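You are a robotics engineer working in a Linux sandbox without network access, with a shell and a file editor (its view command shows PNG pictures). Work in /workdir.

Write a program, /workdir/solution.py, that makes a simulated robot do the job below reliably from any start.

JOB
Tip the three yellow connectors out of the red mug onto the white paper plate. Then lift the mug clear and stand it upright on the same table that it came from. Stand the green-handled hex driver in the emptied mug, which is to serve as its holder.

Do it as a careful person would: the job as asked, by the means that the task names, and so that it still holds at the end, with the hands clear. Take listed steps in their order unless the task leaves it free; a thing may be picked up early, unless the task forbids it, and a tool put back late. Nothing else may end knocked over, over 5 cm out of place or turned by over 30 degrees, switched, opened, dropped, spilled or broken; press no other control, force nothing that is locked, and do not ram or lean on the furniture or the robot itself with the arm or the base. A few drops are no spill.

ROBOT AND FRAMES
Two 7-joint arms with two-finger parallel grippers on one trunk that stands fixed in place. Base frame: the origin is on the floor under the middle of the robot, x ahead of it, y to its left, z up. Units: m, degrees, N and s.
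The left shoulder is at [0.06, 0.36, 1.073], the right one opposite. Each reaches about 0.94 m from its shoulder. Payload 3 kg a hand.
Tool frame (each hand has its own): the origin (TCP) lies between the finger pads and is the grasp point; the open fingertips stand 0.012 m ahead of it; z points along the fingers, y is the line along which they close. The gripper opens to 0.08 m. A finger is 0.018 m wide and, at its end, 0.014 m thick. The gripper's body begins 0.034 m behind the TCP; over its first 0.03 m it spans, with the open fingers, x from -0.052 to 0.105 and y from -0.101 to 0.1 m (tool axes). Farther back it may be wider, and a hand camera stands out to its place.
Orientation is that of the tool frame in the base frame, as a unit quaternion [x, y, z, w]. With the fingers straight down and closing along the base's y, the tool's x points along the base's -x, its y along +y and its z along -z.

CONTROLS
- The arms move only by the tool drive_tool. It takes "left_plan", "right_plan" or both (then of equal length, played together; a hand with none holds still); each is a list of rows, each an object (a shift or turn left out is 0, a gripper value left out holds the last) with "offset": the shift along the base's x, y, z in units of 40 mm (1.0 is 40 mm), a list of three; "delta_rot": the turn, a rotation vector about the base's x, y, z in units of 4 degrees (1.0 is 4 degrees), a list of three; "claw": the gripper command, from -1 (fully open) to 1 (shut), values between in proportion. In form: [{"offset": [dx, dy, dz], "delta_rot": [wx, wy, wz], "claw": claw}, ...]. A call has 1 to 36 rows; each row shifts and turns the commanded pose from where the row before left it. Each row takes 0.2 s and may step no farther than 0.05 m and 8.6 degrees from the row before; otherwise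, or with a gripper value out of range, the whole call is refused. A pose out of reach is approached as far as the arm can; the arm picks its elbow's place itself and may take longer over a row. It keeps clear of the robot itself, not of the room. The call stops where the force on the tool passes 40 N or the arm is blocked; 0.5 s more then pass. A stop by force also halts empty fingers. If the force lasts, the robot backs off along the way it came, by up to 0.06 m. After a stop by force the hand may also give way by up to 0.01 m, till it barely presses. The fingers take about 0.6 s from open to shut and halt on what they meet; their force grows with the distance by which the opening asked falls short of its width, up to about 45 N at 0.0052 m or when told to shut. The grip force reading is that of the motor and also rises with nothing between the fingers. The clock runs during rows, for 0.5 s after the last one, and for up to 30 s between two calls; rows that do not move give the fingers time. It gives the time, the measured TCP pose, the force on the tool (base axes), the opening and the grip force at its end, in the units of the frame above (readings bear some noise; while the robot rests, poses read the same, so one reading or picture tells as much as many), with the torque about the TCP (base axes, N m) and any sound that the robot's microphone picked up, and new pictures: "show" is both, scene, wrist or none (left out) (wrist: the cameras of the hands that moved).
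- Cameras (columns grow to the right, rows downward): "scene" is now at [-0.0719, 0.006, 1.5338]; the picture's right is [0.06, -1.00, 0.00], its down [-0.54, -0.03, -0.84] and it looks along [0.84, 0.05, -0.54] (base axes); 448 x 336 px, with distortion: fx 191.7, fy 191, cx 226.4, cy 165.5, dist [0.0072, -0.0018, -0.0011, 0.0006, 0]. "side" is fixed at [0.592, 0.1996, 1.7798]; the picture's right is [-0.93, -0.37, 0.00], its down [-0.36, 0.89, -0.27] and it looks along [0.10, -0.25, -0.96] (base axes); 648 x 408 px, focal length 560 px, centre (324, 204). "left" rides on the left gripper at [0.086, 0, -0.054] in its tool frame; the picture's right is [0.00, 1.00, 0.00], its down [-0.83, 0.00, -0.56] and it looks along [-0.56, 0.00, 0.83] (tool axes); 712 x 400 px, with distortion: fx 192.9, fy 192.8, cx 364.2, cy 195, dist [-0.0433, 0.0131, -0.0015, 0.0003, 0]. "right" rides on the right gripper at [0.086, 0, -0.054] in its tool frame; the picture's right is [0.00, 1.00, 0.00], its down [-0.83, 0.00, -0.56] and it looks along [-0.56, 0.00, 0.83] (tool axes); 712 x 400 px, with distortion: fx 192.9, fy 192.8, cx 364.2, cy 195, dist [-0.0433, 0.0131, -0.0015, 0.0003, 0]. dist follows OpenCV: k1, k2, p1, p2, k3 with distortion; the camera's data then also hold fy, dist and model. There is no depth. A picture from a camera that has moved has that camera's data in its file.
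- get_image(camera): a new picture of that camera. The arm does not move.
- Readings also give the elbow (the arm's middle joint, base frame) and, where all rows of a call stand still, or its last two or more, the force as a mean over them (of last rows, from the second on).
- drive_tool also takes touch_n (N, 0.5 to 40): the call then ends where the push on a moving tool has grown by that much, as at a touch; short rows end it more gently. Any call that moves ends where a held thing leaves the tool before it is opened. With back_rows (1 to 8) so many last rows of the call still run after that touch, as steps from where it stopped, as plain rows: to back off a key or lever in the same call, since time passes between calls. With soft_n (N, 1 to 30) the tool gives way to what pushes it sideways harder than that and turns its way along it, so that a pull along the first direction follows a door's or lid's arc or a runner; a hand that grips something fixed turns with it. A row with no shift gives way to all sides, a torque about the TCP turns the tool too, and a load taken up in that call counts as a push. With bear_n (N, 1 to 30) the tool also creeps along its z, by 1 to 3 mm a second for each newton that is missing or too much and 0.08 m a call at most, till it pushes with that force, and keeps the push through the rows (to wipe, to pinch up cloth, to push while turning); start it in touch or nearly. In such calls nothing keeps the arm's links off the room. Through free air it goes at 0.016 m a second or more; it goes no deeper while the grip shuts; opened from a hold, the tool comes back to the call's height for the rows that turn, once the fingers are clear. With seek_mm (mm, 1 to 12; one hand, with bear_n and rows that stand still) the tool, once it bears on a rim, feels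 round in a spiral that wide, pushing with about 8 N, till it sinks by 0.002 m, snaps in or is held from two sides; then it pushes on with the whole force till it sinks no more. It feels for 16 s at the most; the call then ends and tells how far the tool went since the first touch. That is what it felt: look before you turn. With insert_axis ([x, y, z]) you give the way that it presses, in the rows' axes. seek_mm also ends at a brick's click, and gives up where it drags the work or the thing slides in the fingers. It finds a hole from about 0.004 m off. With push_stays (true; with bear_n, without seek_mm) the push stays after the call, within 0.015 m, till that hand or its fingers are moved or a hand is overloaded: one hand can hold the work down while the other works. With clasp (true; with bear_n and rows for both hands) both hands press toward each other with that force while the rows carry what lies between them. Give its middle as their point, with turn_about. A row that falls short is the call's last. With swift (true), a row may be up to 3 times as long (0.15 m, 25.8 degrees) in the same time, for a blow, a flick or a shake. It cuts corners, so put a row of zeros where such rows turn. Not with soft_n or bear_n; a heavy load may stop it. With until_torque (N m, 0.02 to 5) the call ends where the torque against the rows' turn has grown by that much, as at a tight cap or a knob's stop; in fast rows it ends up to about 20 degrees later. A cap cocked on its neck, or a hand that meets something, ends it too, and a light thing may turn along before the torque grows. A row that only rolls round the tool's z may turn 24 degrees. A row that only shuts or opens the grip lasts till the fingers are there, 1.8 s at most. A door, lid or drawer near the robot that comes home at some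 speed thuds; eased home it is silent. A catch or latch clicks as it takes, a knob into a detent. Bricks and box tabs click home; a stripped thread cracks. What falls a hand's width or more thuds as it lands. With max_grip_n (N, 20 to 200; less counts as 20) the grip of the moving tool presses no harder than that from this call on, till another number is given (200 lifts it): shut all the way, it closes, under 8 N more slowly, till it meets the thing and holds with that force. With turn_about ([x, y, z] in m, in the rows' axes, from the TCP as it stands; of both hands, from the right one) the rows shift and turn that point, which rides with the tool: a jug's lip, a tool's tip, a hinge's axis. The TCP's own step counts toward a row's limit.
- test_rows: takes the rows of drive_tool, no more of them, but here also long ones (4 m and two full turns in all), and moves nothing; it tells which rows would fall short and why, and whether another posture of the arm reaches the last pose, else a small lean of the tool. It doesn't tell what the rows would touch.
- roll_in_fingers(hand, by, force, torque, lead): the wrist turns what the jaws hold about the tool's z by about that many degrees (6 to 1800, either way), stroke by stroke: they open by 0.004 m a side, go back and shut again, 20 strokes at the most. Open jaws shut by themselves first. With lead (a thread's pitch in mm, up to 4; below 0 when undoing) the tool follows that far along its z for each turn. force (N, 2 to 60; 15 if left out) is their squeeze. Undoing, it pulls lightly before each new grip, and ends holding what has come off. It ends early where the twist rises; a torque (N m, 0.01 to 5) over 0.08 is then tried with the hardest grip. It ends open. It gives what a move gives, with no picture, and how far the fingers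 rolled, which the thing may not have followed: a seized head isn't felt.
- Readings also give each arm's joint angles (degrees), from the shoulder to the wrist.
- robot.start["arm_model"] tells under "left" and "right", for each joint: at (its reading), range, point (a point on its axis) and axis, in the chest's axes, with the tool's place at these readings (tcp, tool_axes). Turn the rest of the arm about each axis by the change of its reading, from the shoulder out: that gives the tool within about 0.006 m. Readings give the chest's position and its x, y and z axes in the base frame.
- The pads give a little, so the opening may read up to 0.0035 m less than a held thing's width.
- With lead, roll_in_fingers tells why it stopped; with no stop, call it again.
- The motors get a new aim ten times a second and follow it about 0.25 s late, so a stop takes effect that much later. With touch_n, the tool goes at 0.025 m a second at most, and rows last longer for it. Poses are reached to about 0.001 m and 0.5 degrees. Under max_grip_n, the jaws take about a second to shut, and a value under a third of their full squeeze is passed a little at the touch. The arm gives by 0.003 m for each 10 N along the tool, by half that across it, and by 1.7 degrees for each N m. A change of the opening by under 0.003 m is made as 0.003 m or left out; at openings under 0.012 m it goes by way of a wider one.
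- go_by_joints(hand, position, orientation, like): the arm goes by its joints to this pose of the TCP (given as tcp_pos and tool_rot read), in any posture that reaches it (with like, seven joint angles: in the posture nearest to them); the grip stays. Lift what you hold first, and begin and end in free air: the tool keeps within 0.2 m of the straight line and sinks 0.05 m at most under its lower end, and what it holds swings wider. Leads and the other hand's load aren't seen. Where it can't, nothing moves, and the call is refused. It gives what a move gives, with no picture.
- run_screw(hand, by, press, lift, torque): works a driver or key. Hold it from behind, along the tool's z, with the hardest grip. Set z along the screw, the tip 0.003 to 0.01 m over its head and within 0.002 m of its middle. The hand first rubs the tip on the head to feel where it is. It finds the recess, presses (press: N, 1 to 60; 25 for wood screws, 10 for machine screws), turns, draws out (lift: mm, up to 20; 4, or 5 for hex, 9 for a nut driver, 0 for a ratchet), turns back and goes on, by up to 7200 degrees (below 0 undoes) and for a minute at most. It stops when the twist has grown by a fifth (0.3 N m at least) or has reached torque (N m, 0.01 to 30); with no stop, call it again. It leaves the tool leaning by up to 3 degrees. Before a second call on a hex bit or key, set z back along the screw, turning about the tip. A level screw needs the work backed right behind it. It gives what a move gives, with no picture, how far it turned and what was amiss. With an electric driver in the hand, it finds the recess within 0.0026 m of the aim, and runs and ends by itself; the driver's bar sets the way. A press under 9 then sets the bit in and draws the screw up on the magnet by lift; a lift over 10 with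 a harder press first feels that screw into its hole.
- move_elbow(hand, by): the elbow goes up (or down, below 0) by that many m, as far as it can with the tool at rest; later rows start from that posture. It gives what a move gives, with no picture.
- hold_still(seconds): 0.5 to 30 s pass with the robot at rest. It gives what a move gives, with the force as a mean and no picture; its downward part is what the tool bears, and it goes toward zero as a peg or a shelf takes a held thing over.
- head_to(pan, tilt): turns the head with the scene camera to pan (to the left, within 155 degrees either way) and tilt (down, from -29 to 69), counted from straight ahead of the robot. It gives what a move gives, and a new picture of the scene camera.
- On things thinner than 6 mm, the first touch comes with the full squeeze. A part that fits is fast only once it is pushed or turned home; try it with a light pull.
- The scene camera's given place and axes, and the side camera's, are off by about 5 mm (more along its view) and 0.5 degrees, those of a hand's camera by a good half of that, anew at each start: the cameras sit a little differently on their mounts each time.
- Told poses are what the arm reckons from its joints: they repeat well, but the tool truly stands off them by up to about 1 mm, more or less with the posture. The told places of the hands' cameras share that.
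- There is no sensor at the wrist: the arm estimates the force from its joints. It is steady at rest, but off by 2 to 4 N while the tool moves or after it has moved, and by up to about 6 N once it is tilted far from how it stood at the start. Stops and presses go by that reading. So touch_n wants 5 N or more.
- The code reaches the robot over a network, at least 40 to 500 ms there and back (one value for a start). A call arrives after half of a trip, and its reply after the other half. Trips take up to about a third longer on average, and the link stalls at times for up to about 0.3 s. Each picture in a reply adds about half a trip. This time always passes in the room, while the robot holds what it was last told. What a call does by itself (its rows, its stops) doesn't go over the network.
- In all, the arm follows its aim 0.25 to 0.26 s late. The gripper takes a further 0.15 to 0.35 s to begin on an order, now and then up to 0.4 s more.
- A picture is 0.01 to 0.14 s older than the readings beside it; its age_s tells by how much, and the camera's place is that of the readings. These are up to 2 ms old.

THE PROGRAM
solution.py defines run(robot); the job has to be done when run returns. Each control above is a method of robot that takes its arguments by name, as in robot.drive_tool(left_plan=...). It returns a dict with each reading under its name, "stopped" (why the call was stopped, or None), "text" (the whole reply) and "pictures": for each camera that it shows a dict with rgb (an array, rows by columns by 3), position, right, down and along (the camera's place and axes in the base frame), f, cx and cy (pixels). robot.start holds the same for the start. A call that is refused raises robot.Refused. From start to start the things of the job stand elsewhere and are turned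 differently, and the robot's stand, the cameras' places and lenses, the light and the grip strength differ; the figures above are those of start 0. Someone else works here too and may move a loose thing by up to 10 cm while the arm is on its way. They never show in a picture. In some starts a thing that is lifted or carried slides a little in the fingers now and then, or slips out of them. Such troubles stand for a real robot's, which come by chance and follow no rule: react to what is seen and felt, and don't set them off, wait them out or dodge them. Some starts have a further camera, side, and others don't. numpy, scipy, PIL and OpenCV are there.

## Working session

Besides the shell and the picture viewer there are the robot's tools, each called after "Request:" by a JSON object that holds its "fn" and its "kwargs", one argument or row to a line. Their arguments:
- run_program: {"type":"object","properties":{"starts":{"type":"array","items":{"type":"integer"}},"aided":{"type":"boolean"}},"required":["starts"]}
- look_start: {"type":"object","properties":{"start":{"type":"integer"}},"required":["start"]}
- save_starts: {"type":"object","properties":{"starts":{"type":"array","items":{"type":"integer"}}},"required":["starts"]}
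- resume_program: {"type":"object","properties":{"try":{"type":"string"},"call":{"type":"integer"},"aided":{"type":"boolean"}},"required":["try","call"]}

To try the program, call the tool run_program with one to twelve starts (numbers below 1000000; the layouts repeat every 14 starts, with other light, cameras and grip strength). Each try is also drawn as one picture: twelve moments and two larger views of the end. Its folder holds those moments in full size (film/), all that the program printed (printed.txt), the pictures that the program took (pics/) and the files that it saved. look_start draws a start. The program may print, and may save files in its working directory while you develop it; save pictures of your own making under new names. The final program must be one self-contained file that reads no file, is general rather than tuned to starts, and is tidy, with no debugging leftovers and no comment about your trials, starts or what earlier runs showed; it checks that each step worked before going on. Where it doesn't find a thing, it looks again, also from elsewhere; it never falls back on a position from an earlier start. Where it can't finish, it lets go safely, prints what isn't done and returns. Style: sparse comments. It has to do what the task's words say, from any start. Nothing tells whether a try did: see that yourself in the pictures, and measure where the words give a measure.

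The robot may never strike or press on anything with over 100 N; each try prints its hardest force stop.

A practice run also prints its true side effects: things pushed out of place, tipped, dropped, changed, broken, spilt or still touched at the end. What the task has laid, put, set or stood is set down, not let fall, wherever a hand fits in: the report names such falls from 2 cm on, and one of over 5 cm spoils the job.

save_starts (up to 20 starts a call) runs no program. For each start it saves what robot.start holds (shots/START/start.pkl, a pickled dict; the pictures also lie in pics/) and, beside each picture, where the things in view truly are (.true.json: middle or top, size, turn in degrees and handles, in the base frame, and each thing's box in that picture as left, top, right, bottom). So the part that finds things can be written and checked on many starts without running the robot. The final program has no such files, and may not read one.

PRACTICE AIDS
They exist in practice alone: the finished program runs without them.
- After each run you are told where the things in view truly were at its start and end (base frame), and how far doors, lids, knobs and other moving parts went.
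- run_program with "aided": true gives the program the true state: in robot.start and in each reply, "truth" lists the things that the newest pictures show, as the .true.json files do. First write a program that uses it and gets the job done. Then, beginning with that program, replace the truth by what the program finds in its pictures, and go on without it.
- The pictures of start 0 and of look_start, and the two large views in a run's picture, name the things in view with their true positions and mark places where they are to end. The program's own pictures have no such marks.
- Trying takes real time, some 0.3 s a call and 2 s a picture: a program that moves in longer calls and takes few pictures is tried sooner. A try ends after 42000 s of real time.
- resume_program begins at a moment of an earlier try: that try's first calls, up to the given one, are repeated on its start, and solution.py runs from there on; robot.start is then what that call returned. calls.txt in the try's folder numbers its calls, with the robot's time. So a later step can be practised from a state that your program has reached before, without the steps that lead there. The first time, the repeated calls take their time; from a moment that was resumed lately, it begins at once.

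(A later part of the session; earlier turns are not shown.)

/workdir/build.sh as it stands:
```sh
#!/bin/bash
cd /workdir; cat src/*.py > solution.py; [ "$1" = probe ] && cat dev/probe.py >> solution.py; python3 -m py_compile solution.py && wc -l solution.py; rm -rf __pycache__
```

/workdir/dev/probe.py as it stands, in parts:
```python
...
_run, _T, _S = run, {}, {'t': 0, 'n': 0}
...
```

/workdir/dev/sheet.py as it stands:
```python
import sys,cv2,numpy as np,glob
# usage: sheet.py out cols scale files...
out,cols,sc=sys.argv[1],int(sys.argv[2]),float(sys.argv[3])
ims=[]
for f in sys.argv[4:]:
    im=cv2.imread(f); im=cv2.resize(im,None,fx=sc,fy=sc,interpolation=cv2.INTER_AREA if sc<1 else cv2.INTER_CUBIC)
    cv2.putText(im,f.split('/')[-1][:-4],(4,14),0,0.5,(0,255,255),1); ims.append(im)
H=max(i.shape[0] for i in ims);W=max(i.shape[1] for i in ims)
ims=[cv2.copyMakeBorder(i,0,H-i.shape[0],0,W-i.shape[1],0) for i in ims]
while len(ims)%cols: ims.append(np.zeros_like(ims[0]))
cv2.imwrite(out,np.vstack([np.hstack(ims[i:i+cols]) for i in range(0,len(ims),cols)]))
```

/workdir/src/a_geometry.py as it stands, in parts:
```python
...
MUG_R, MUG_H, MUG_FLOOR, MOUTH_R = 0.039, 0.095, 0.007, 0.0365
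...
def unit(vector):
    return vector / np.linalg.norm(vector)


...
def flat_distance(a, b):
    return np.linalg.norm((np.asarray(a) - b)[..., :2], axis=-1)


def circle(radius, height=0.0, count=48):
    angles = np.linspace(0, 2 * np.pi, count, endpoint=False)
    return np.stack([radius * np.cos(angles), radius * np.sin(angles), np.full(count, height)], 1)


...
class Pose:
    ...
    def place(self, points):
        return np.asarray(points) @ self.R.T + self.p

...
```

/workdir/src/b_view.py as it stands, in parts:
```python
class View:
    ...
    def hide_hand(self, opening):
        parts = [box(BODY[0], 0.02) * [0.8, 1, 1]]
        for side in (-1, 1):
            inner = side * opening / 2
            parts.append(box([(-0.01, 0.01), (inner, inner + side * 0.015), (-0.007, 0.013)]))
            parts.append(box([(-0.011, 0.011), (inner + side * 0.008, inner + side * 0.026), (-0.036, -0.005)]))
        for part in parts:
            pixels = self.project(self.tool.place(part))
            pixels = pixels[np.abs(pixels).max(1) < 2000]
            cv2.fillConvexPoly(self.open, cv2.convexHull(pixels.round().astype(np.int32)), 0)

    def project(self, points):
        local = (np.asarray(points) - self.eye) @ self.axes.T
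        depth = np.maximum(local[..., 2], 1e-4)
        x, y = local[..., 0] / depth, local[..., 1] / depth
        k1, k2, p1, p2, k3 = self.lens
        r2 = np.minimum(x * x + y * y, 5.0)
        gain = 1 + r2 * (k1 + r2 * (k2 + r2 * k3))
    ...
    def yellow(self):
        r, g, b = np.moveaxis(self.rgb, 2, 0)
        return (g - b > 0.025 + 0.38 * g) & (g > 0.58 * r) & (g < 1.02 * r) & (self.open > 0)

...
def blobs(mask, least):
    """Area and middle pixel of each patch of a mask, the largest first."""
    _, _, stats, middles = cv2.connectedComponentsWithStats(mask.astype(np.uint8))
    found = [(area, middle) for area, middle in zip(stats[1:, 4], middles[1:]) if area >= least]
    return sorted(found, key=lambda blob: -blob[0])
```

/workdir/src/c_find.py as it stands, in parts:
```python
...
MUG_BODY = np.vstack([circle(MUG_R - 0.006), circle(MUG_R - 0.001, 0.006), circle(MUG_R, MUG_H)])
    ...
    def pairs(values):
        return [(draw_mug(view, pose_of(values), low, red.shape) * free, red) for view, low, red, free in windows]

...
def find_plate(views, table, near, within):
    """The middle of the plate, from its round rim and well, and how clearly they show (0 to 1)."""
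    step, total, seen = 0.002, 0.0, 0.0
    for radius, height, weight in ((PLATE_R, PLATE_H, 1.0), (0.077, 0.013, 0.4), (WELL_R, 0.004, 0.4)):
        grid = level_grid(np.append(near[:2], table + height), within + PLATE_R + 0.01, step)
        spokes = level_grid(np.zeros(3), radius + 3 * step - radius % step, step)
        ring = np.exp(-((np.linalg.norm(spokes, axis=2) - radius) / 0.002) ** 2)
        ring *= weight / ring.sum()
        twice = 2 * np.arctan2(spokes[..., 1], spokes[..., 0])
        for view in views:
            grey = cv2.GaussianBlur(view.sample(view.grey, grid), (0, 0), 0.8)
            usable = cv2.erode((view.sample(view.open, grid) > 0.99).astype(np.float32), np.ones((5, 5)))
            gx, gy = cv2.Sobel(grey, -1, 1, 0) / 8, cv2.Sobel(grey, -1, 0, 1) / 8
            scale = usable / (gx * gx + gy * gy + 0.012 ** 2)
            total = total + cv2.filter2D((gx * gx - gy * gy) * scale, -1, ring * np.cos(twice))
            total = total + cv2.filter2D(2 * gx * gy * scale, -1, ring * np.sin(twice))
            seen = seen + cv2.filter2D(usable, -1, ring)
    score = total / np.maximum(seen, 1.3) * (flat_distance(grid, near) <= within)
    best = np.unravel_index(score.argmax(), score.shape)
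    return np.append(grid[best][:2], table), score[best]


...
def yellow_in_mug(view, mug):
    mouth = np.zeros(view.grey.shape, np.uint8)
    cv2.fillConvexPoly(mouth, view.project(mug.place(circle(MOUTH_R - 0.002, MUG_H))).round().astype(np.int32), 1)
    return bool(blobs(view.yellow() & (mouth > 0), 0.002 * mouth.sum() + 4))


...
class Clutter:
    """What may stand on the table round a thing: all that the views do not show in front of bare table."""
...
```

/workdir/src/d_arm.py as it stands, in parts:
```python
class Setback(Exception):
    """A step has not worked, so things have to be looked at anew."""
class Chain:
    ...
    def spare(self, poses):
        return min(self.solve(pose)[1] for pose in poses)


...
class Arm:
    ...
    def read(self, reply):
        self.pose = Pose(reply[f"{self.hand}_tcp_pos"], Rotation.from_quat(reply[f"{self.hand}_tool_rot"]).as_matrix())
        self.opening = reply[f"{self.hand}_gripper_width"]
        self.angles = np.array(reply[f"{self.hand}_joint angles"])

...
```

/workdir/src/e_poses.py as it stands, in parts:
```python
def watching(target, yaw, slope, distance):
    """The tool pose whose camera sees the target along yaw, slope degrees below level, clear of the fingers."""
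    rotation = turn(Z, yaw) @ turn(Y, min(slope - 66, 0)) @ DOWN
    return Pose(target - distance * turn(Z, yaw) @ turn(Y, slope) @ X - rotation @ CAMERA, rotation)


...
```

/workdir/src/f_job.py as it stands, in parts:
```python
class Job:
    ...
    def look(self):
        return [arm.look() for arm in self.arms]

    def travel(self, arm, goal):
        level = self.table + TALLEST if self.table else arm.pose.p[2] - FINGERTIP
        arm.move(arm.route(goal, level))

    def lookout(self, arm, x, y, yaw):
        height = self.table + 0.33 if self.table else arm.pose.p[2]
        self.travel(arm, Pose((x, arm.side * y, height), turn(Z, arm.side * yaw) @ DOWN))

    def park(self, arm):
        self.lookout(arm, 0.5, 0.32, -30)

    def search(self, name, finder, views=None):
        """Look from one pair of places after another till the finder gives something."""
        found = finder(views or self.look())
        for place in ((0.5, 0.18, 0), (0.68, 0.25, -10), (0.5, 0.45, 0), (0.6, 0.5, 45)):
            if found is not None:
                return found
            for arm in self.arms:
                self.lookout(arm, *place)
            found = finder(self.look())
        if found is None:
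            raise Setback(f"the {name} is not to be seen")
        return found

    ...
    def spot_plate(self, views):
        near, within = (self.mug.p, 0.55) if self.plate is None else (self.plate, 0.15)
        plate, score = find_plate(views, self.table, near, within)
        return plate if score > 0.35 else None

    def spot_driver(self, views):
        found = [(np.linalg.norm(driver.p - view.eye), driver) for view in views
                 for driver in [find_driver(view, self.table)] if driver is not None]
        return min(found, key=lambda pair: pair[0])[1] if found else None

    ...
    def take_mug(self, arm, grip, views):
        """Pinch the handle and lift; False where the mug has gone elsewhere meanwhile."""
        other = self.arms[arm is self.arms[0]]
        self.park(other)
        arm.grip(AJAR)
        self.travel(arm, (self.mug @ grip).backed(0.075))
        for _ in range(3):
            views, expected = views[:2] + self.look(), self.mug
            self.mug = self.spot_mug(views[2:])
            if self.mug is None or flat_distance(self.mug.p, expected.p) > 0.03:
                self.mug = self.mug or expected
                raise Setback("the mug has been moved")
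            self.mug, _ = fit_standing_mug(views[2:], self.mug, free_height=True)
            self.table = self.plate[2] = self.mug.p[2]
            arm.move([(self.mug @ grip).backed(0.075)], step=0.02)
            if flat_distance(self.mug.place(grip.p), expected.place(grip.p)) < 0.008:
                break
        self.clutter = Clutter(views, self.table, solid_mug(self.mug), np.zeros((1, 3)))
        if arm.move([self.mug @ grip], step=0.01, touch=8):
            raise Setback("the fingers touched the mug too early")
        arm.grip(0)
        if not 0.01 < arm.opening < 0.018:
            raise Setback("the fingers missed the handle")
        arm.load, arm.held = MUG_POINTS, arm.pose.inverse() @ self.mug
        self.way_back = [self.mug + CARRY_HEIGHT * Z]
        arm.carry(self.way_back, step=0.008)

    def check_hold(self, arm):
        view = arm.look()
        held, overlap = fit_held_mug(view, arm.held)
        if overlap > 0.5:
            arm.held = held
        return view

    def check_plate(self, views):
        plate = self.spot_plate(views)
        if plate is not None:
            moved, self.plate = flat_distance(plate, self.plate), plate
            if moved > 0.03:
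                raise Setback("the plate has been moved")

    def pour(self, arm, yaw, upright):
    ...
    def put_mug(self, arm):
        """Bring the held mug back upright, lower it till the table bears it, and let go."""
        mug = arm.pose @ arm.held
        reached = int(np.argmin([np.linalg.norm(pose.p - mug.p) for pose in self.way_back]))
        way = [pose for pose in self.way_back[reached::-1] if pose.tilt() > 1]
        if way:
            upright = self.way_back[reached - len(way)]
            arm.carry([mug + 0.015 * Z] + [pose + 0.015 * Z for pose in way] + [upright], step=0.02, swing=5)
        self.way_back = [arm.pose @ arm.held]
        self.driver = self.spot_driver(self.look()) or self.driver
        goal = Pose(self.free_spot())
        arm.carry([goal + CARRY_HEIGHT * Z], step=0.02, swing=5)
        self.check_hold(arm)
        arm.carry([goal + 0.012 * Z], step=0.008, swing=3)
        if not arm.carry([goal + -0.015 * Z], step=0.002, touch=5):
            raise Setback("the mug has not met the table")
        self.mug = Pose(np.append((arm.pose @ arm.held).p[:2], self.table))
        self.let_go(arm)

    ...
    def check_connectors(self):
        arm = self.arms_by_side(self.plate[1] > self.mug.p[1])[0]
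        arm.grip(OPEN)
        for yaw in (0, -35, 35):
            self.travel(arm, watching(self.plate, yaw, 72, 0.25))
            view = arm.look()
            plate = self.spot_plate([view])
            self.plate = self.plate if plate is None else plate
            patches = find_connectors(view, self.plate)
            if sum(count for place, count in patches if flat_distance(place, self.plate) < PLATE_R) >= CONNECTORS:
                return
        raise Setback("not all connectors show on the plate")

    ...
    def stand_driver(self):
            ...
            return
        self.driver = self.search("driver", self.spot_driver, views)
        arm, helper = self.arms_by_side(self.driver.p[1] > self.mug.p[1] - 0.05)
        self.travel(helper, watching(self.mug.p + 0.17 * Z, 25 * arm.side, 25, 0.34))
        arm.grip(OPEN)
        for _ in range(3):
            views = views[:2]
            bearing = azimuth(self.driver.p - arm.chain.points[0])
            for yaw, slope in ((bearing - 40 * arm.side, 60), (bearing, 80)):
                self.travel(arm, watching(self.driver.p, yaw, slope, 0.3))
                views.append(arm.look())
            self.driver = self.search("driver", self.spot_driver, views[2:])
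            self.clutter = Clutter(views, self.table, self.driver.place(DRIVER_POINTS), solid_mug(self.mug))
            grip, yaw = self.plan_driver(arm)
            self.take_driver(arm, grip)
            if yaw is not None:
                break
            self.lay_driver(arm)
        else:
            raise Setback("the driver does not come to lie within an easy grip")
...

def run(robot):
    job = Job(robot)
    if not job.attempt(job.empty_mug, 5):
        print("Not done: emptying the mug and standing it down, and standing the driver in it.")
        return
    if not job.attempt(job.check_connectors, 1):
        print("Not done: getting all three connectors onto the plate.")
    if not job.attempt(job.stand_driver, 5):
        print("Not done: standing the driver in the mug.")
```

View /workdir/view/s.png

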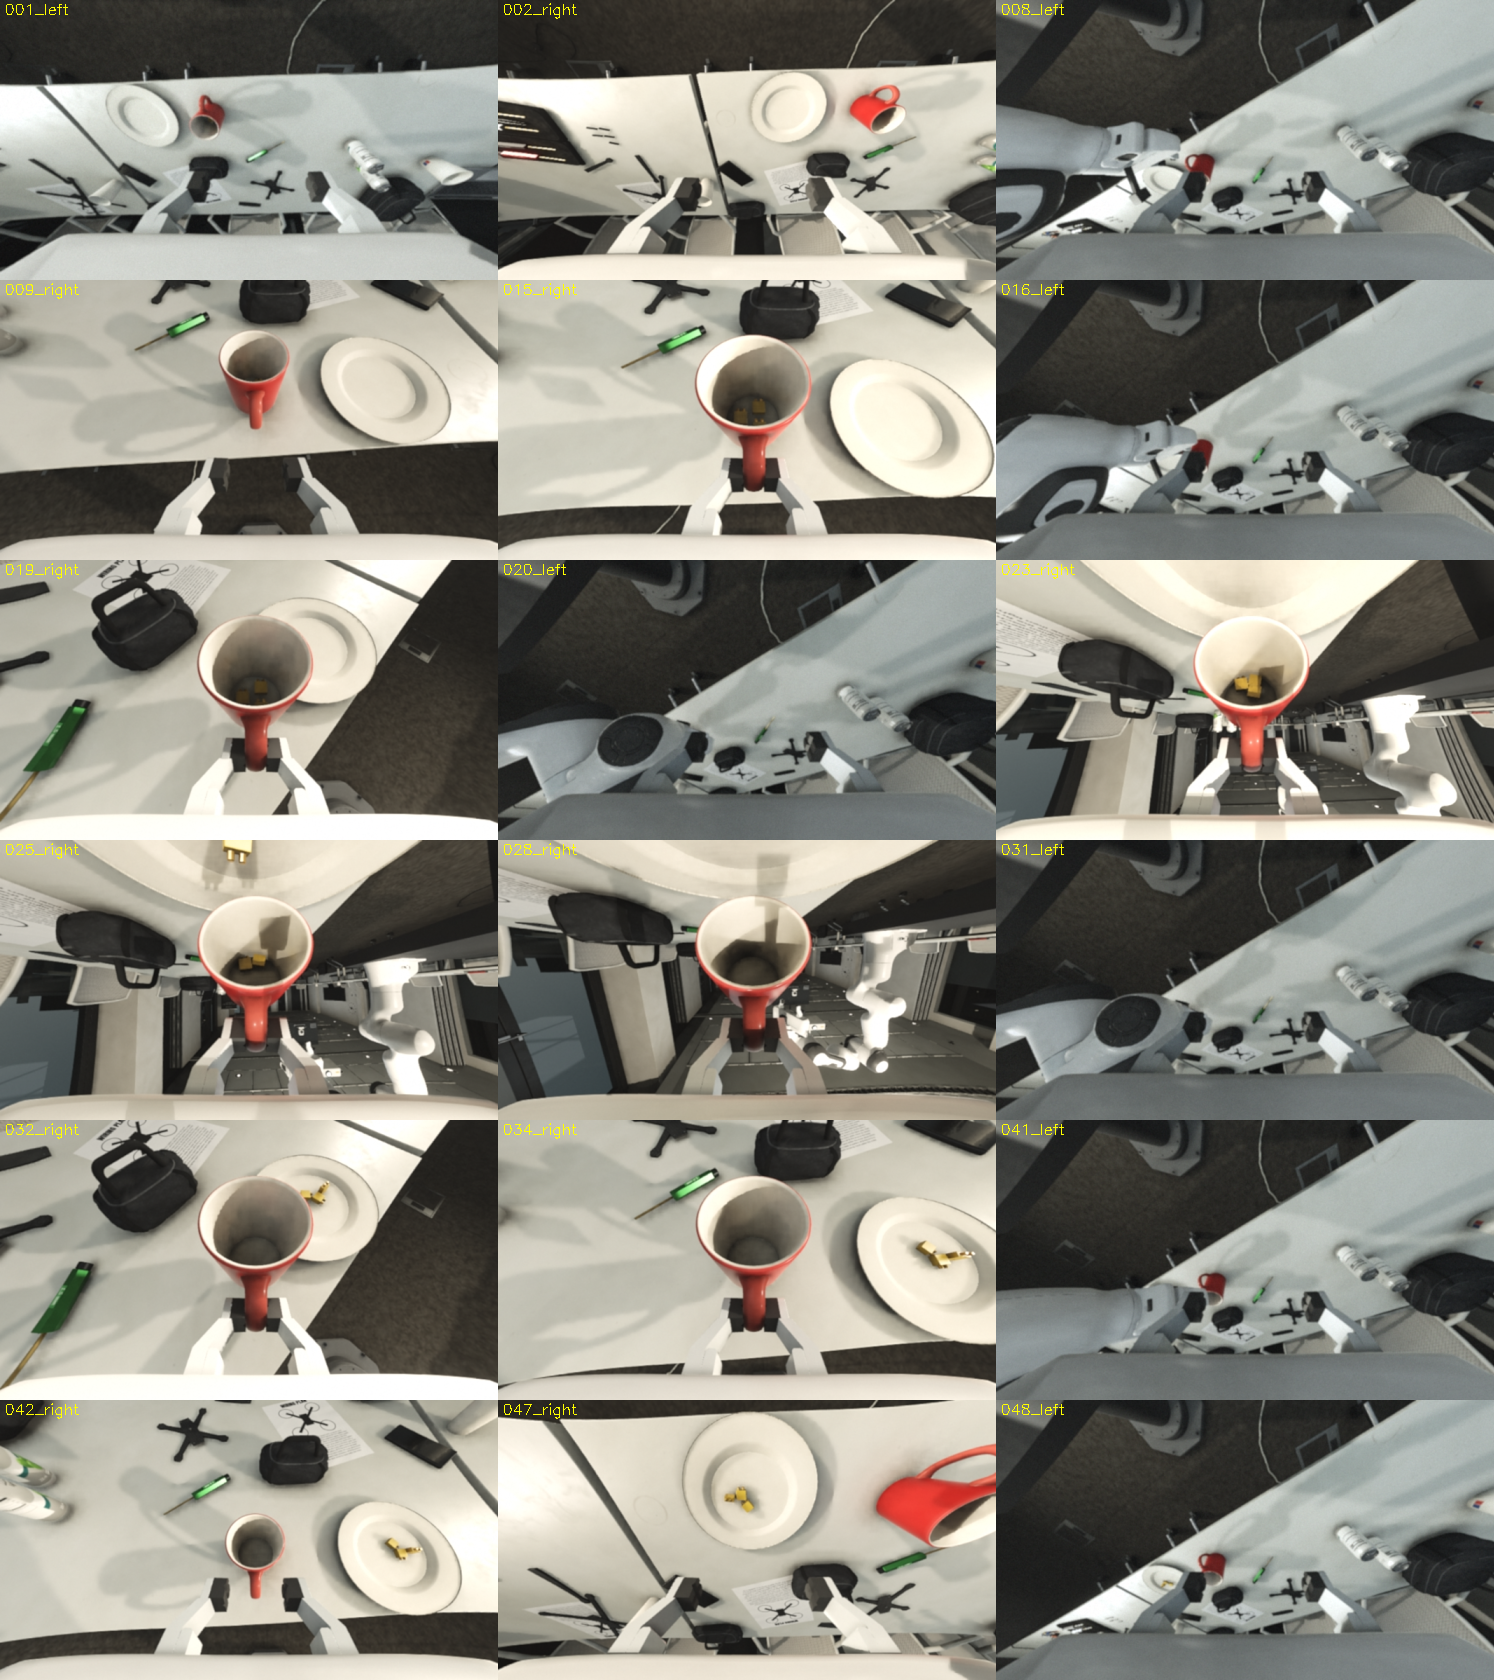

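```bash
cd /workdir; python3 - <<'E'
def sub(f,*pairs):
    s=open(f).read()
    for a,b in zip(pairs[::2],pairs[1::2]):
        assert s.count(a)==1,(f,a,s.count(a))
        s=s.replace(a,b)
    open(f,'w').write(s)
open('dev/sub.py','w').write('''def sub(f,*pairs):
    f='/workdir/'+f; s=open(f).read()
    for a,b in zip(pairs[::2],pairs[1::2]):
        assert s.count(a)==1,(f,a,s.count(a))
        s=s.replace(a,b)
    open(f,'w').write(s)
''')
sub('src/b_view.py','''        for part in parts:
            pixels = self.project(self.tool.place(part))
            pixels = pixels[np.abs(pixels).max(1) < 2000]
            cv2.fillConvexPoly(self.open, cv2.convexHull(pixels.round().astype(np.int32)), 0)
''','''        for part in parts:
            self.open[self.outline(self.tool.place(part))] = 0

    def outline(self, points):
        pixels = self.project(points)
        pixels = pixels[np.abs(pixels).max(1) < 2000].round().astype(np.int32)
        mask = np.zeros(self.grey.shape, np.uint8)
        if len(pixels):
            cv2.fillConvexPoly(mask, cv2.convexHull(pixels), 1)
        return mask > 0
''')
sub('src/c_find.py','''    mouth = np.zeros(view.grey.shape, np.uint8)
    cv2.fillConvexPoly(mouth, view.project(mug.place(circle(MOUTH_R - 0.002, MUG_H))).round().astype(np.int32), 1)
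    return bool(blobs(view.yellow() & (mouth > 0), 0.002 * mouth.sum() + 4))''','''    mouth = view.outline(mug.place(circle(MOUTH_R - 0.003, MUG_H)))
    return bool(blobs(view.yellow() & mouth, 0.002 * mouth.sum() + 4))''',
'np.maximum(seen, 1.3)','np.maximum(seen, 0.8 * len(views) ** 0.7)')
sub('src/f_job.py','''    def check_plate(self, views):
        plate = self.spot_plate(views)
        if plate is not None:
            moved, self.plate = flat_distance(plate, self.plate), plate
            if moved > 0.03:
                raise Setback("the plate has been moved")
''','''    def check_plate(self, view, mug):
        view.open[view.outline(mug.place(MUG_BODY * [1.08, 1.08, 1.02]))] = 0
        plate = self.spot_plate([view])
        if plate is None or flat_distance(plate, self.plate) > 0.04:
            raise Setback("the plate is not where it was")
        self.plate = plate
''','''        other = self.arms[arm is self.arms[0]]
        for stage in (slice(0, 5), slice(5, 9)):
            self.check_plate([self.check_hold(arm), other.look()])
''','''        for stage in (slice(0, 4), slice(4, 9)):
            self.check_plate(self.check_hold(arm), arm.pose @ arm.held)
''','''            views, expected = views[:2] + self.look(), self.mug
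''','''            views, expected = views[:2] + [arm.look()], self.mug
''','''self.spot_driver(self.look()) or self.driver
        goal''','''self.spot_driver([arm.look()]) or self.driver
        goal''',
'''            for yaw, slope in ((bearing - 40 * arm.side, 60), (bearing, 80)):
                self.travel(arm, watching(self.driver.p, yaw, slope, 0.3))
                views.append(arm.look())
''','''            views += [self.look_at(arm, self.driver.p, bearing + yaw * arm.side, 62, 0.3) for yaw in (40, -40)]
''','''    def search(self''','''    def look_at(self, arm, target, yaw, slope, distance):
        pose = watching(target, yaw, slope, distance)
        inward = unit((arm.chain.points[0] - pose.p) * [1, 1, 0])
        nearer = (pose + shift * inward for shift in np.arange(0, 0.3, 0.02))
        self.travel(arm, next((near for near in nearer if arm.chain.spare([near]) > 12), pose))
        return arm.look()

    def search(self''','''            self.travel(arm, watching(self.plate, yaw, 72, 0.25))
            view = arm.look()
''','''            view = self.look_at(arm, self.plate, yaw, 72, 0.25)
''','''        self.lookout(arm, 0.5, 0.32, -30)''','''        self.lookout(arm, 0.58, 0.33, -50)''')
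sub('dev/probe.py','''def run(robot):''','''_ci = Clutter.__init__
def _cinit(s, views, table, thing, known):
    _ci(s, views, table, thing, known); c = thing.mean(0)
    def ij(P): return np.clip(np.round((P[:, :2] - c[:2]) / 0.008 + 40).astype(int), 0, 80)
    H = np.zeros((81, 81)); k = ij(s.covered.data); H[80 - k[:, 0], 80 - k[:, 1]] = 0.025
    k = ij(s.things.data); np.maximum.at(H, (80 - k[:, 0], 80 - k[:, 1]), s.things.data[:, 2] - table)
    im = cv2.applyColorMap((np.clip(H / 0.15, 0, 1) * 255).astype(np.uint8), cv2.COLORMAP_JET); k = ij(thing); im[80 - k[:, 0], 80 - k[:, 1]] = 255
    cv2.imwrite(f"clutter{_S['n']:03d}.png", cv2.resize(im, (400, 400), interpolation=0))
Clutter.__init__ = _cinit
def run(robot):''')
E
./build.sh probe
```

```text
1099 solution.py
```

Request:
{"fn": "run_program", "kwargs": {
  "starts": [2,12],
  "aided": true
}}

```text
start 2: the program ran to its end; ended at 698 s after 804 calls; force stops 0; side effects: none; picture: runs/009_start2/film.png
truly, at the start (base frame, m): mug middle [0.642, 0.02, 0.787], turned 180.0 degrees; paper plate middle [0.676, -0.209, 0.749], turned 0.0 degrees; power connector middle [0.646, 0.012, 0.751], turned 0.0 degrees; power connector middle [0.674, 0.012, 0.751], turned 0.0 degrees; power connector middle [0.66, 0.035, 0.751], turned 0.0 degrees; second window-side table top top [0.925, 0.363, 0.74], turned -88.0 degrees; hex driver middle [0.818, 0.191, 0.748], turned 125.0 degrees
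truly, at the end (base frame, m): mug middle [0.672, -0.01, 0.787], turned 179.0 degrees; paper plate middle [0.676, -0.209, 0.749], turned 0.0 degrees; power connector middle [0.692, -0.219, 0.749], turned 117.0 degrees; power connector middle [0.679, -0.205, 0.753], turned 36.0 degrees; power connector middle [0.673, -0.244, 0.749], turned 150.0 degrees; second window-side table top top [0.925, 0.363, 0.74], turned -88.0 degrees; hex driver middle [0.69, -0.025, 0.82], turned 89.0 degrees; slim can middle [0.782, 0.516, 0.807], turned 55.0 degrees
Setback: the driver does not come to lie within an easy grip
Setback: the driver does not come to lie within an easy grip
Setback: the driver does not come to lie within an easy grip
Setback: the driver does not come to lie within an easy grip
Setback: the driver does not stand in the mug
Not done: standing the driver in the mug.

start 12: the program ran to its end; ended at 522 s after 749 calls; force stops 0; side effects: none; picture: runs/009_start12/film.png
truly, at the start (base frame, m): mug middle [0.642, -0.03, 0.787], turned 180.0 degrees; paper plate middle [0.7, -0.296, 0.749], turned -90.0 degrees; power connector middle [0.646, -0.038, 0.751], turned 0.0 degrees; power connector middle [0.674, -0.038, 0.751], turned 0.0 degrees; power connector middle [0.66, -0.015, 0.751], turned 0.0 degrees; second window-side table top top [0.925, 0.313, 0.74], turned -88.0 degrees; hex driver middle [0.837, 0.125, 0.748], turned 43.0 degrees; tool pouch middle [0.887, -0.077, 0.791], turned 90.0 degrees
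truly, at the end (base frame, m): mug middle [0.621, 0.01, 0.787], turned -179.0 degrees; paper plate middle [0.7, -0.296, 0.749], turned -90.0 degrees; power connector middle [0.697, -0.352, 0.753], turned 149.0 degrees; power connector middle [0.689, -0.33, 0.753], turned 93.0 degrees; power connector middle [0.695, -0.272, 0.749], turned 110.0 degrees; second window-side table top top [0.925, 0.313, 0.74], turned -88.0 degrees; hex driver middle [0.799, 0.134, 0.748], turned -40.0 degrees; slim can middle [0.782, 0.466, 0.807], turned 55.0 degrees; slim can middle [0.876, 0.541, 0.807], turned 13.0 degrees
Setback: it slipped out of the fingers
Setback: it slipped out of the fingers
Setback: it slipped out of the fingers
Setback: the driver does not come to lie within an easy grip
Setback: it slipped out of the fingers
Not done: standing the driver in the mug.
```

```bash
cd /workdir; grep -v "fit_held\|yellow_in" runs/009_start2/log.txt | cut -c1-200 | head -42; echo ...; tail -22 runs/009_start2/log.txt | cut -c1-200; echo; grep -v "fit_held\|yellow_in" runs/009_start12/log.txt | cut -c1-200 | head -60;  python3 dev/sheet.py view/s.png 4 0.8 $(ls runs/009_start2/clutter*.png | head -4) $(ls runs/009_start12/clutter*.png | head -4)
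```

```text
0s c2 spot_mug [661, 17, 739] yaw -1 tilt 0 | err [0, -2, 0] true yaw 180.0 tilt 0 
0s c2 find_plate [675, -211, 739] err [-1, -2] score 0.69 
0s c2 spot_driver [837, 173, 748] yaw -38 tilt -0 | err [45, -39, 0] true yaw 125.0 tilt 0 
0s c2 plan_pour ('right', 'p [-65, 0, 71] z [ 0.82  0.   -0.57] x [0.57 0.   0.82]', -90, 0.5) 
13s c6 spot_mug [660, 19, 739] yaw 1 tilt 0 | err [-1, -1, 0] true yaw 180.0 tilt 0 
21s c10 take_mug table 0.7378 w 0.0139 
21s c11 find_plate [677, -209, 738] err [1, 0] score 0.69 
24s c13 find_plate [679, -211, 738] err [3, -2] score 0.76 
38s c19 pour done (1.5)
45s c21 spot_driver [841, 169, 746] yaw 127 tilt -0 | err [3, 5, -2] true yaw 125.0 tilt 0 
45s c21 free_spot [30, -30, -1] 
52s c25   STOP stopped in row 7 (right hand): the force on the tool changed by as much as was asked; the commanded 
55s c27 let_go z 0.8131 [('mug', [0.672, -0.01, 0.787], 0), ('hex driver', [0.818, 0.191, 0.748], 0)] 
55s c27 put_mug done 
56s c30 spot_mug [690, -11, 738] yaw -1 tilt 0 | err [-1, -1, -2] true yaw 179.0 tilt 0 
56s c30 empty_mug done (4.9)
65s c33 find_plate [675, -211, 738] err [-1, -2] score 0.70 
65s c33 find_connectors [([13, -3], 2), ([-2, -33], 1)] true [[17, -8, 11], [4, 6, 15], [-2, -33, 11]] 
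65s c33 check_connectors done 
65s c35 spot_mug [691, -10, 738] yaw -4 tilt 0 | err [0, 1, -2] true yaw 179.0 tilt 0 
65s c35 driver_stands_in False 
65s c35 spot_driver [837, 165, 746] yaw 126 tilt -0 | err [0, 2, -2] true yaw 125.0 tilt 0 
77s c41 spot_driver [839, 164, 746] yaw 123 tilt -0 | err [2, 1, -2] true yaw 125.0 tilt 0 
77s c81 plan_driver p [13, 0, 8] z [-0.41  0.   -0.91] x [-0.91  0.    0.41] yaw None room 0.027 spare 9 (1.2)
101s c87   STOP stopped in row 8 (left hand): the force on the tool changed by as much as was asked; the commanded p
105s c90 take_driver w 0.0163 [836, 168, 776] yaw 125 tilt 0 | err [-3, 4, -2] true yaw 125.0 tilt 0 
112s c92   STOP stopped in row 17 (left hand): the force on the tool changed by as much as was asked; the commanded 
116s c94 let_go z 0.7559 [('mug', [0.672, -0.01, 0.787], 0), ('hex driver', [0.818, 0.224, 0.748], 0)] 
116s c94 lay_driver done 
122s c98 spot_driver [806, 196, 746] yaw 65 tilt -0 | err [2, 3, -2] true yaw 65.0 tilt 0 
122s c138 plan_driver p [-13, 0, 6] z [ 0.14  0.   -0.99] x [-0.99  0.   -0.14] yaw None room 0.045 spare 33 
143s c144   STOP stopped in row 7 (left hand): the force on the tool changed by as much as was asked; the commanded p
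147s c147 take_driver w 0.0163 [808, 201, 776] yaw 65 tilt -0 | err [4, 7, -2] true yaw 65.0 tilt 0 
153s c149   STOP stopped in row 17 (left hand): the force on the tool changed by as much as was asked; the commanded 
157s c151 let_go z 0.7542 [('mug', [0.672, -0.01, 0.787], 0), ('hex driver', [0.818, 0.224, 0.748], 0)] 
157s c151 lay_driver done 
163s c155 spot_driver [806, 197, 746] yaw 65 tilt -0 | err [2, 4, -2] true yaw 65.0 tilt 0 
163s c195 plan_driver p [-13, 0, 6] z [ 0.14  0.   -0.99] x [-0.99  0.   -0.14] yaw None room 0.046 spare 33 
184s c201   STOP stopped in row 7 (left hand): the force on the tool changed by as much as was asked; the commanded p
187s c204 take_driver w 0.0163 [807, 201, 776] yaw 65 tilt 0 | err [4, 7, -3] true yaw 65.0 tilt 0 
194s c206   STOP stopped in row 16 (left hand): the force on the tool changed by as much as was asked; the commanded 
197s c208 let_go z 0.7543 [('mug', [0.672, -0.01, 0.787], 0), ('hex driver', [0.818, 0.225, 0.748], 0)] 
...
622s c751 stand_driver SETBACK the driver does not come to lie within an easy grip
634s c757 clear_hands done 
634s c759 spot_mug [690, -15, 738] yaw -2 tilt 0 | err [-1, -4, -2] true yaw 179.0 tilt 0 
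634s c759 driver_stands_in False 
634s c759 spot_driver [834, 223, 746] yaw 63 tilt -0 | err [-1, -2, -2] true yaw 63.0 tilt 0 
646s c765 spot_driver [834, 223, 746] yaw 63 tilt -0 | err [-1, -2, -2] true yaw 63.0 tilt 0 
646s c775 plan_driver p [-29, 0, 7] z [ 0.34  0.   -0.94] x [-0.94  0.   -0.34] yaw -90 room 0.036 spare 24 
662s c781   STOP stopped in row 7 (left hand): the force on the tool changed by as much as was asked; the commanded p
666s c784 take_driver w 0.0163 [839, 234, 776] yaw 63 tilt -0 | err [4, 9, -2] true yaw 63.0 tilt 0 
670s c786 measure_held_driver tip in tool [-132, 0, 52] [690, -40, 1007] yaw 90 tilt 76 | err [0, 0, -3] true yaw 90.0 tilt 78 
670s c787 spot_mug [691, -11, 738] yaw -0 tilt 0 | err [0, -1, -2] true yaw 179.0 tilt 0 
672s c789 measure_held_driver tip in tool [-132, 0, 56] [691, -37, 963] yaw 91 tilt 80 | err [0, -1, -4] true yaw 91.0 tilt 80 
672s c790 spot_mug [691, -11, 738] yaw -0 tilt 0 | err [0, -1, -2] true yaw 179.0 tilt 0 
676s c792 measure_held_driver tip in tool [-132, 0, 56] [691, -35, 903] yaw 89 tilt 73 | err [0, -1, -4] true yaw 89.0 tilt 73 
681s c794   STOP stopped in row 10 (left hand): the force on the tool changed by as much as was asked; the commanded 
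684s c796 let_go z 0.8755 [('mug', [0.672, -0.01, 0.787], 0), ('hex driver', [0.69, -0.025, 0.82], 57)] 
684s c796 insert_driver done 
690s c800 spot_mug [691, -12, 738] yaw 1 tilt 0 | err [0, -2, -2] true yaw 179.0 tilt 0 
690s c800 driver_stands_in False 
690s c800 stand_driver SETBACK the driver does not stand in the mug
698s c804 clear_hands done 
698s c804 END

0s c2 spot_mug [659, -31, 742] yaw 1 tilt 0 | err [-2, -1, 2] true yaw 180.0 tilt 0 
0s c2 find_plate [699, -295, 742] err [-1, 1] score 0.66 
0s c2 spot_driver [811, 102, 750] yaw 43 tilt -0 | err [-1, 0, 2] true yaw 43.0 tilt 0 
0s c2 plan_pour ('right', 'p [-65, 0, 71] z [ 0.82  0.   -0.57] x [0.57 0.   0.82]', -90, 0.5) 
12s c6 spot_mug [658, -31, 742] yaw 0 tilt 0 | err [-3, -1, 2] true yaw 180.0 tilt 0 
20s c10 take_mug table 0.7385 w 0.0139 
20s c11 find_plate [701, -297, 739] err [1, -1] score 0.76 
23s c13 find_plate [699, -297, 739] err [-1, -1] score 0.73 
36s c19 pour done (1.4)
43s c21 spot_driver [818, 107, 747] yaw 43 tilt -0 | err [5, 5, -1] true yaw 43.0 tilt 0 
43s c21 free_spot [-20, 40, -3] 
49s c25   STOP stopped in row 8 (right hand): the force on the tool changed by as much as was asked; the commanded 
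52s c27 let_go z 0.8132 [('mug', [0.621, 0.01, 0.787], 0), ('hex driver', [0.837, 0.125, 0.748], 0)] 
52s c27 put_mug done 
53s c30 spot_mug [638, 10, 739] yaw 1 tilt 0 | err [-2, -1, -1] true yaw -179.0 tilt 0 
53s c30 empty_mug done (4.9)
61s c33 find_plate [699, -297, 739] err [-1, -1] score 0.72 
61s c33 find_connectors [([-4, 27], 1), ([-7, -34], 1), ([1, -57], 1)] true [[-2, -55, 14], [-10, -33, 14], [-4, 25, 10]] 
61s c33 check_connectors done 
61s c35 spot_mug [638, 11, 739] yaw 2 tilt 0 | err [-2, 1, -1] true yaw -179.0 tilt 0 
61s c35 driver_stands_in False 
61s c35 spot_driver [817, 112, 747] yaw 44 tilt -0 | err [4, 10, -1] true yaw 43.0 tilt 0 
72s c41 spot_driver [815, 104, 747] yaw 43 tilt -0 | err [3, 1, -1] true yaw 43.0 tilt 0 
72s c81 plan_driver p [-12, 0, 6] z [-0.07 -0.02 -1.  ] x [-0.94 -0.34  0.07] yaw None room 0.021 spare 10 (1.0)
90s c87   STOP stopped in row 7 (left hand): the force on the tool changed by as much as was asked; the commanded p
93s c90 take_driver w 0.0163 [814, 107, 777] yaw 63 tilt -0 | err [2, 2, -1] true yaw 64.0 tilt 0 
100s c92   STOP stopped in row 17 (left hand): the force on the tool changed by as much as was asked; the commanded 
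103s c94 let_go z 0.7534 [('mug', [0.621, 0.01, 0.787], 0), ('hex driver', [0.796, 0.165, 0.748], 0)] 
103s c94 lay_driver done 
109s c98 spot_driver [785, 132, 747] yaw 74 tilt -0 | err [-2, 0, -1] true yaw 74.0 tilt 0 
109s c138 plan_driver p [-13, 0, 6] z [ 0.14  0.   -0.99] x [-0.99  0.   -0.14] yaw None room 0.046 spare 19 
127s c144   STOP stopped in row 7 (left hand): the force on the tool changed by as much as was asked; the commanded p
130s c147 take_driver w 0.0163 [790, 139, 777] yaw 74 tilt -0 | err [2, 7, -1] true yaw 74.0 tilt 0 
137s c149   STOP stopped in row 17 (left hand): the force on the tool changed by as much as was asked; the commanded 
140s c151 let_go z 0.7541 [('mug', [0.621, 0.01, 0.787], 0), ('hex driver', [0.798, 0.164, 0.748], 0)] 
140s c151 lay_driver done 
146s c155 spot_driver [790, 133, 747] yaw 74 tilt -0 | err [1, 1, -1] true yaw 74.0 tilt 0 
146s c195 plan_driver p [-13, 0, 6] z [ 0.14  0.   -0.99] x [-0.99  0.   -0.14] yaw None room 0.046 spare 19 
164s c201   STOP stopped in row 7 (left hand): the force on the tool changed by as much as was asked; the commanded p
168s c204 take_driver w 0.0163 [792, 138, 777] yaw 73 tilt -0 | err [3, 6, -2] true yaw 74.0 tilt 0 
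169s c205   STOP stopped in row 5 (left hand): the held thing left the tool; the commanded pose is now the measured o
169s c205 lay_driver SETBACK it slipped out of the fingers
169s c205 stand_driver SETBACK it slipped out of the fingers
179s c209 clear_hands done 
179s c211 spot_mug [637, 11, 739] yaw 2 tilt 0 | err [-3, 0, -1] true yaw -179.0 tilt 0 
179s c211 driver_stands_in False 
179s c211 spot_driver [771, 136, 747] yaw 29 tilt -0 | err [0, 2, -1] true yaw 29.0 tilt 0 
190s c217 spot_driver [771, 135, 747] yaw 29 tilt -0 | err [0, 1, -1] true yaw 29.0 tilt 0 
190s c257 plan_driver p [-13, 0, 6] z [ 0.14  0.   -0.99] x [ 0.99 -0.    0.14] yaw None room 0.048 spare 42 
206s c263   STOP stopped in row 7 (left hand): the force on the tool changed by as much as was asked; the commanded p
210s c266 take_driver w 0.0163 [771, 136, 777] yaw 29 tilt 0 | err [0, 1, -2] true yaw 29.0 tilt 0 
216s c268   STOP stopped in row 17 (left hand): the force on the tool changed by as much as was asked; the commanded 
219s c270 let_go z 0.7548 [('mug', [0.621, 0.01, 0.787], 0), ('hex driver', [0.804, 0.135, 0.748], 0)] 
219s c270 lay_driver done 
230s c274 spot_driver [772, 137, 747] yaw -1 tilt -0 | err [2, 2, -1] true yaw -2.0 tilt 0 
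230s c314 plan_driver p [-13, 0, 6] z [ 0.14  0.   -0.99] x [-0.99  0.   -0.14] yaw None room 0.038 spare 44 
245s c320   STOP stopped in row 8 (left hand): the force on the tool changed by as much as was asked; the commanded p
248s c323   STOP stopped in row 3 (left hand): the held thing left the tool; the commanded pose is now the measured o
248s c323 take_driver SETBACK it slipped out of the fingers
248s c323 stand_driver SETBACK it slipped out of the fingers
```

View /workdir/view/s.png

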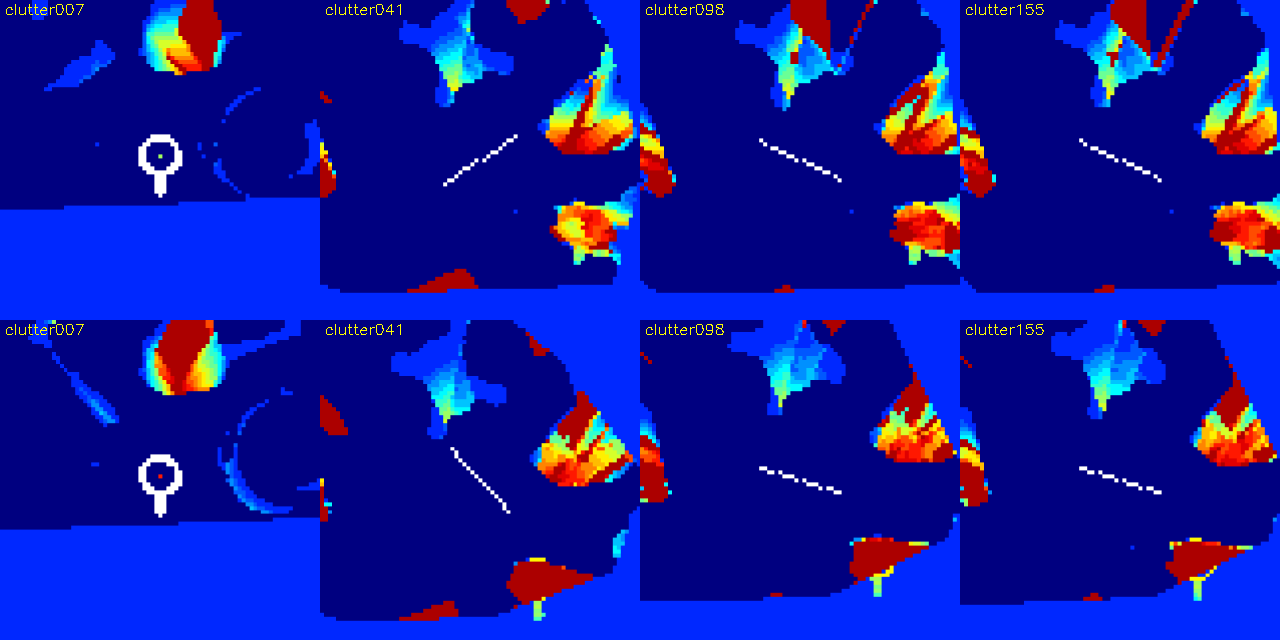

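```bash
cd /workdir; python3 dev/sheet.py view/s.png 3 0.75 $(ls runs/009_start2/pics/*.png | tail -12)
```

```text
(no output)
```

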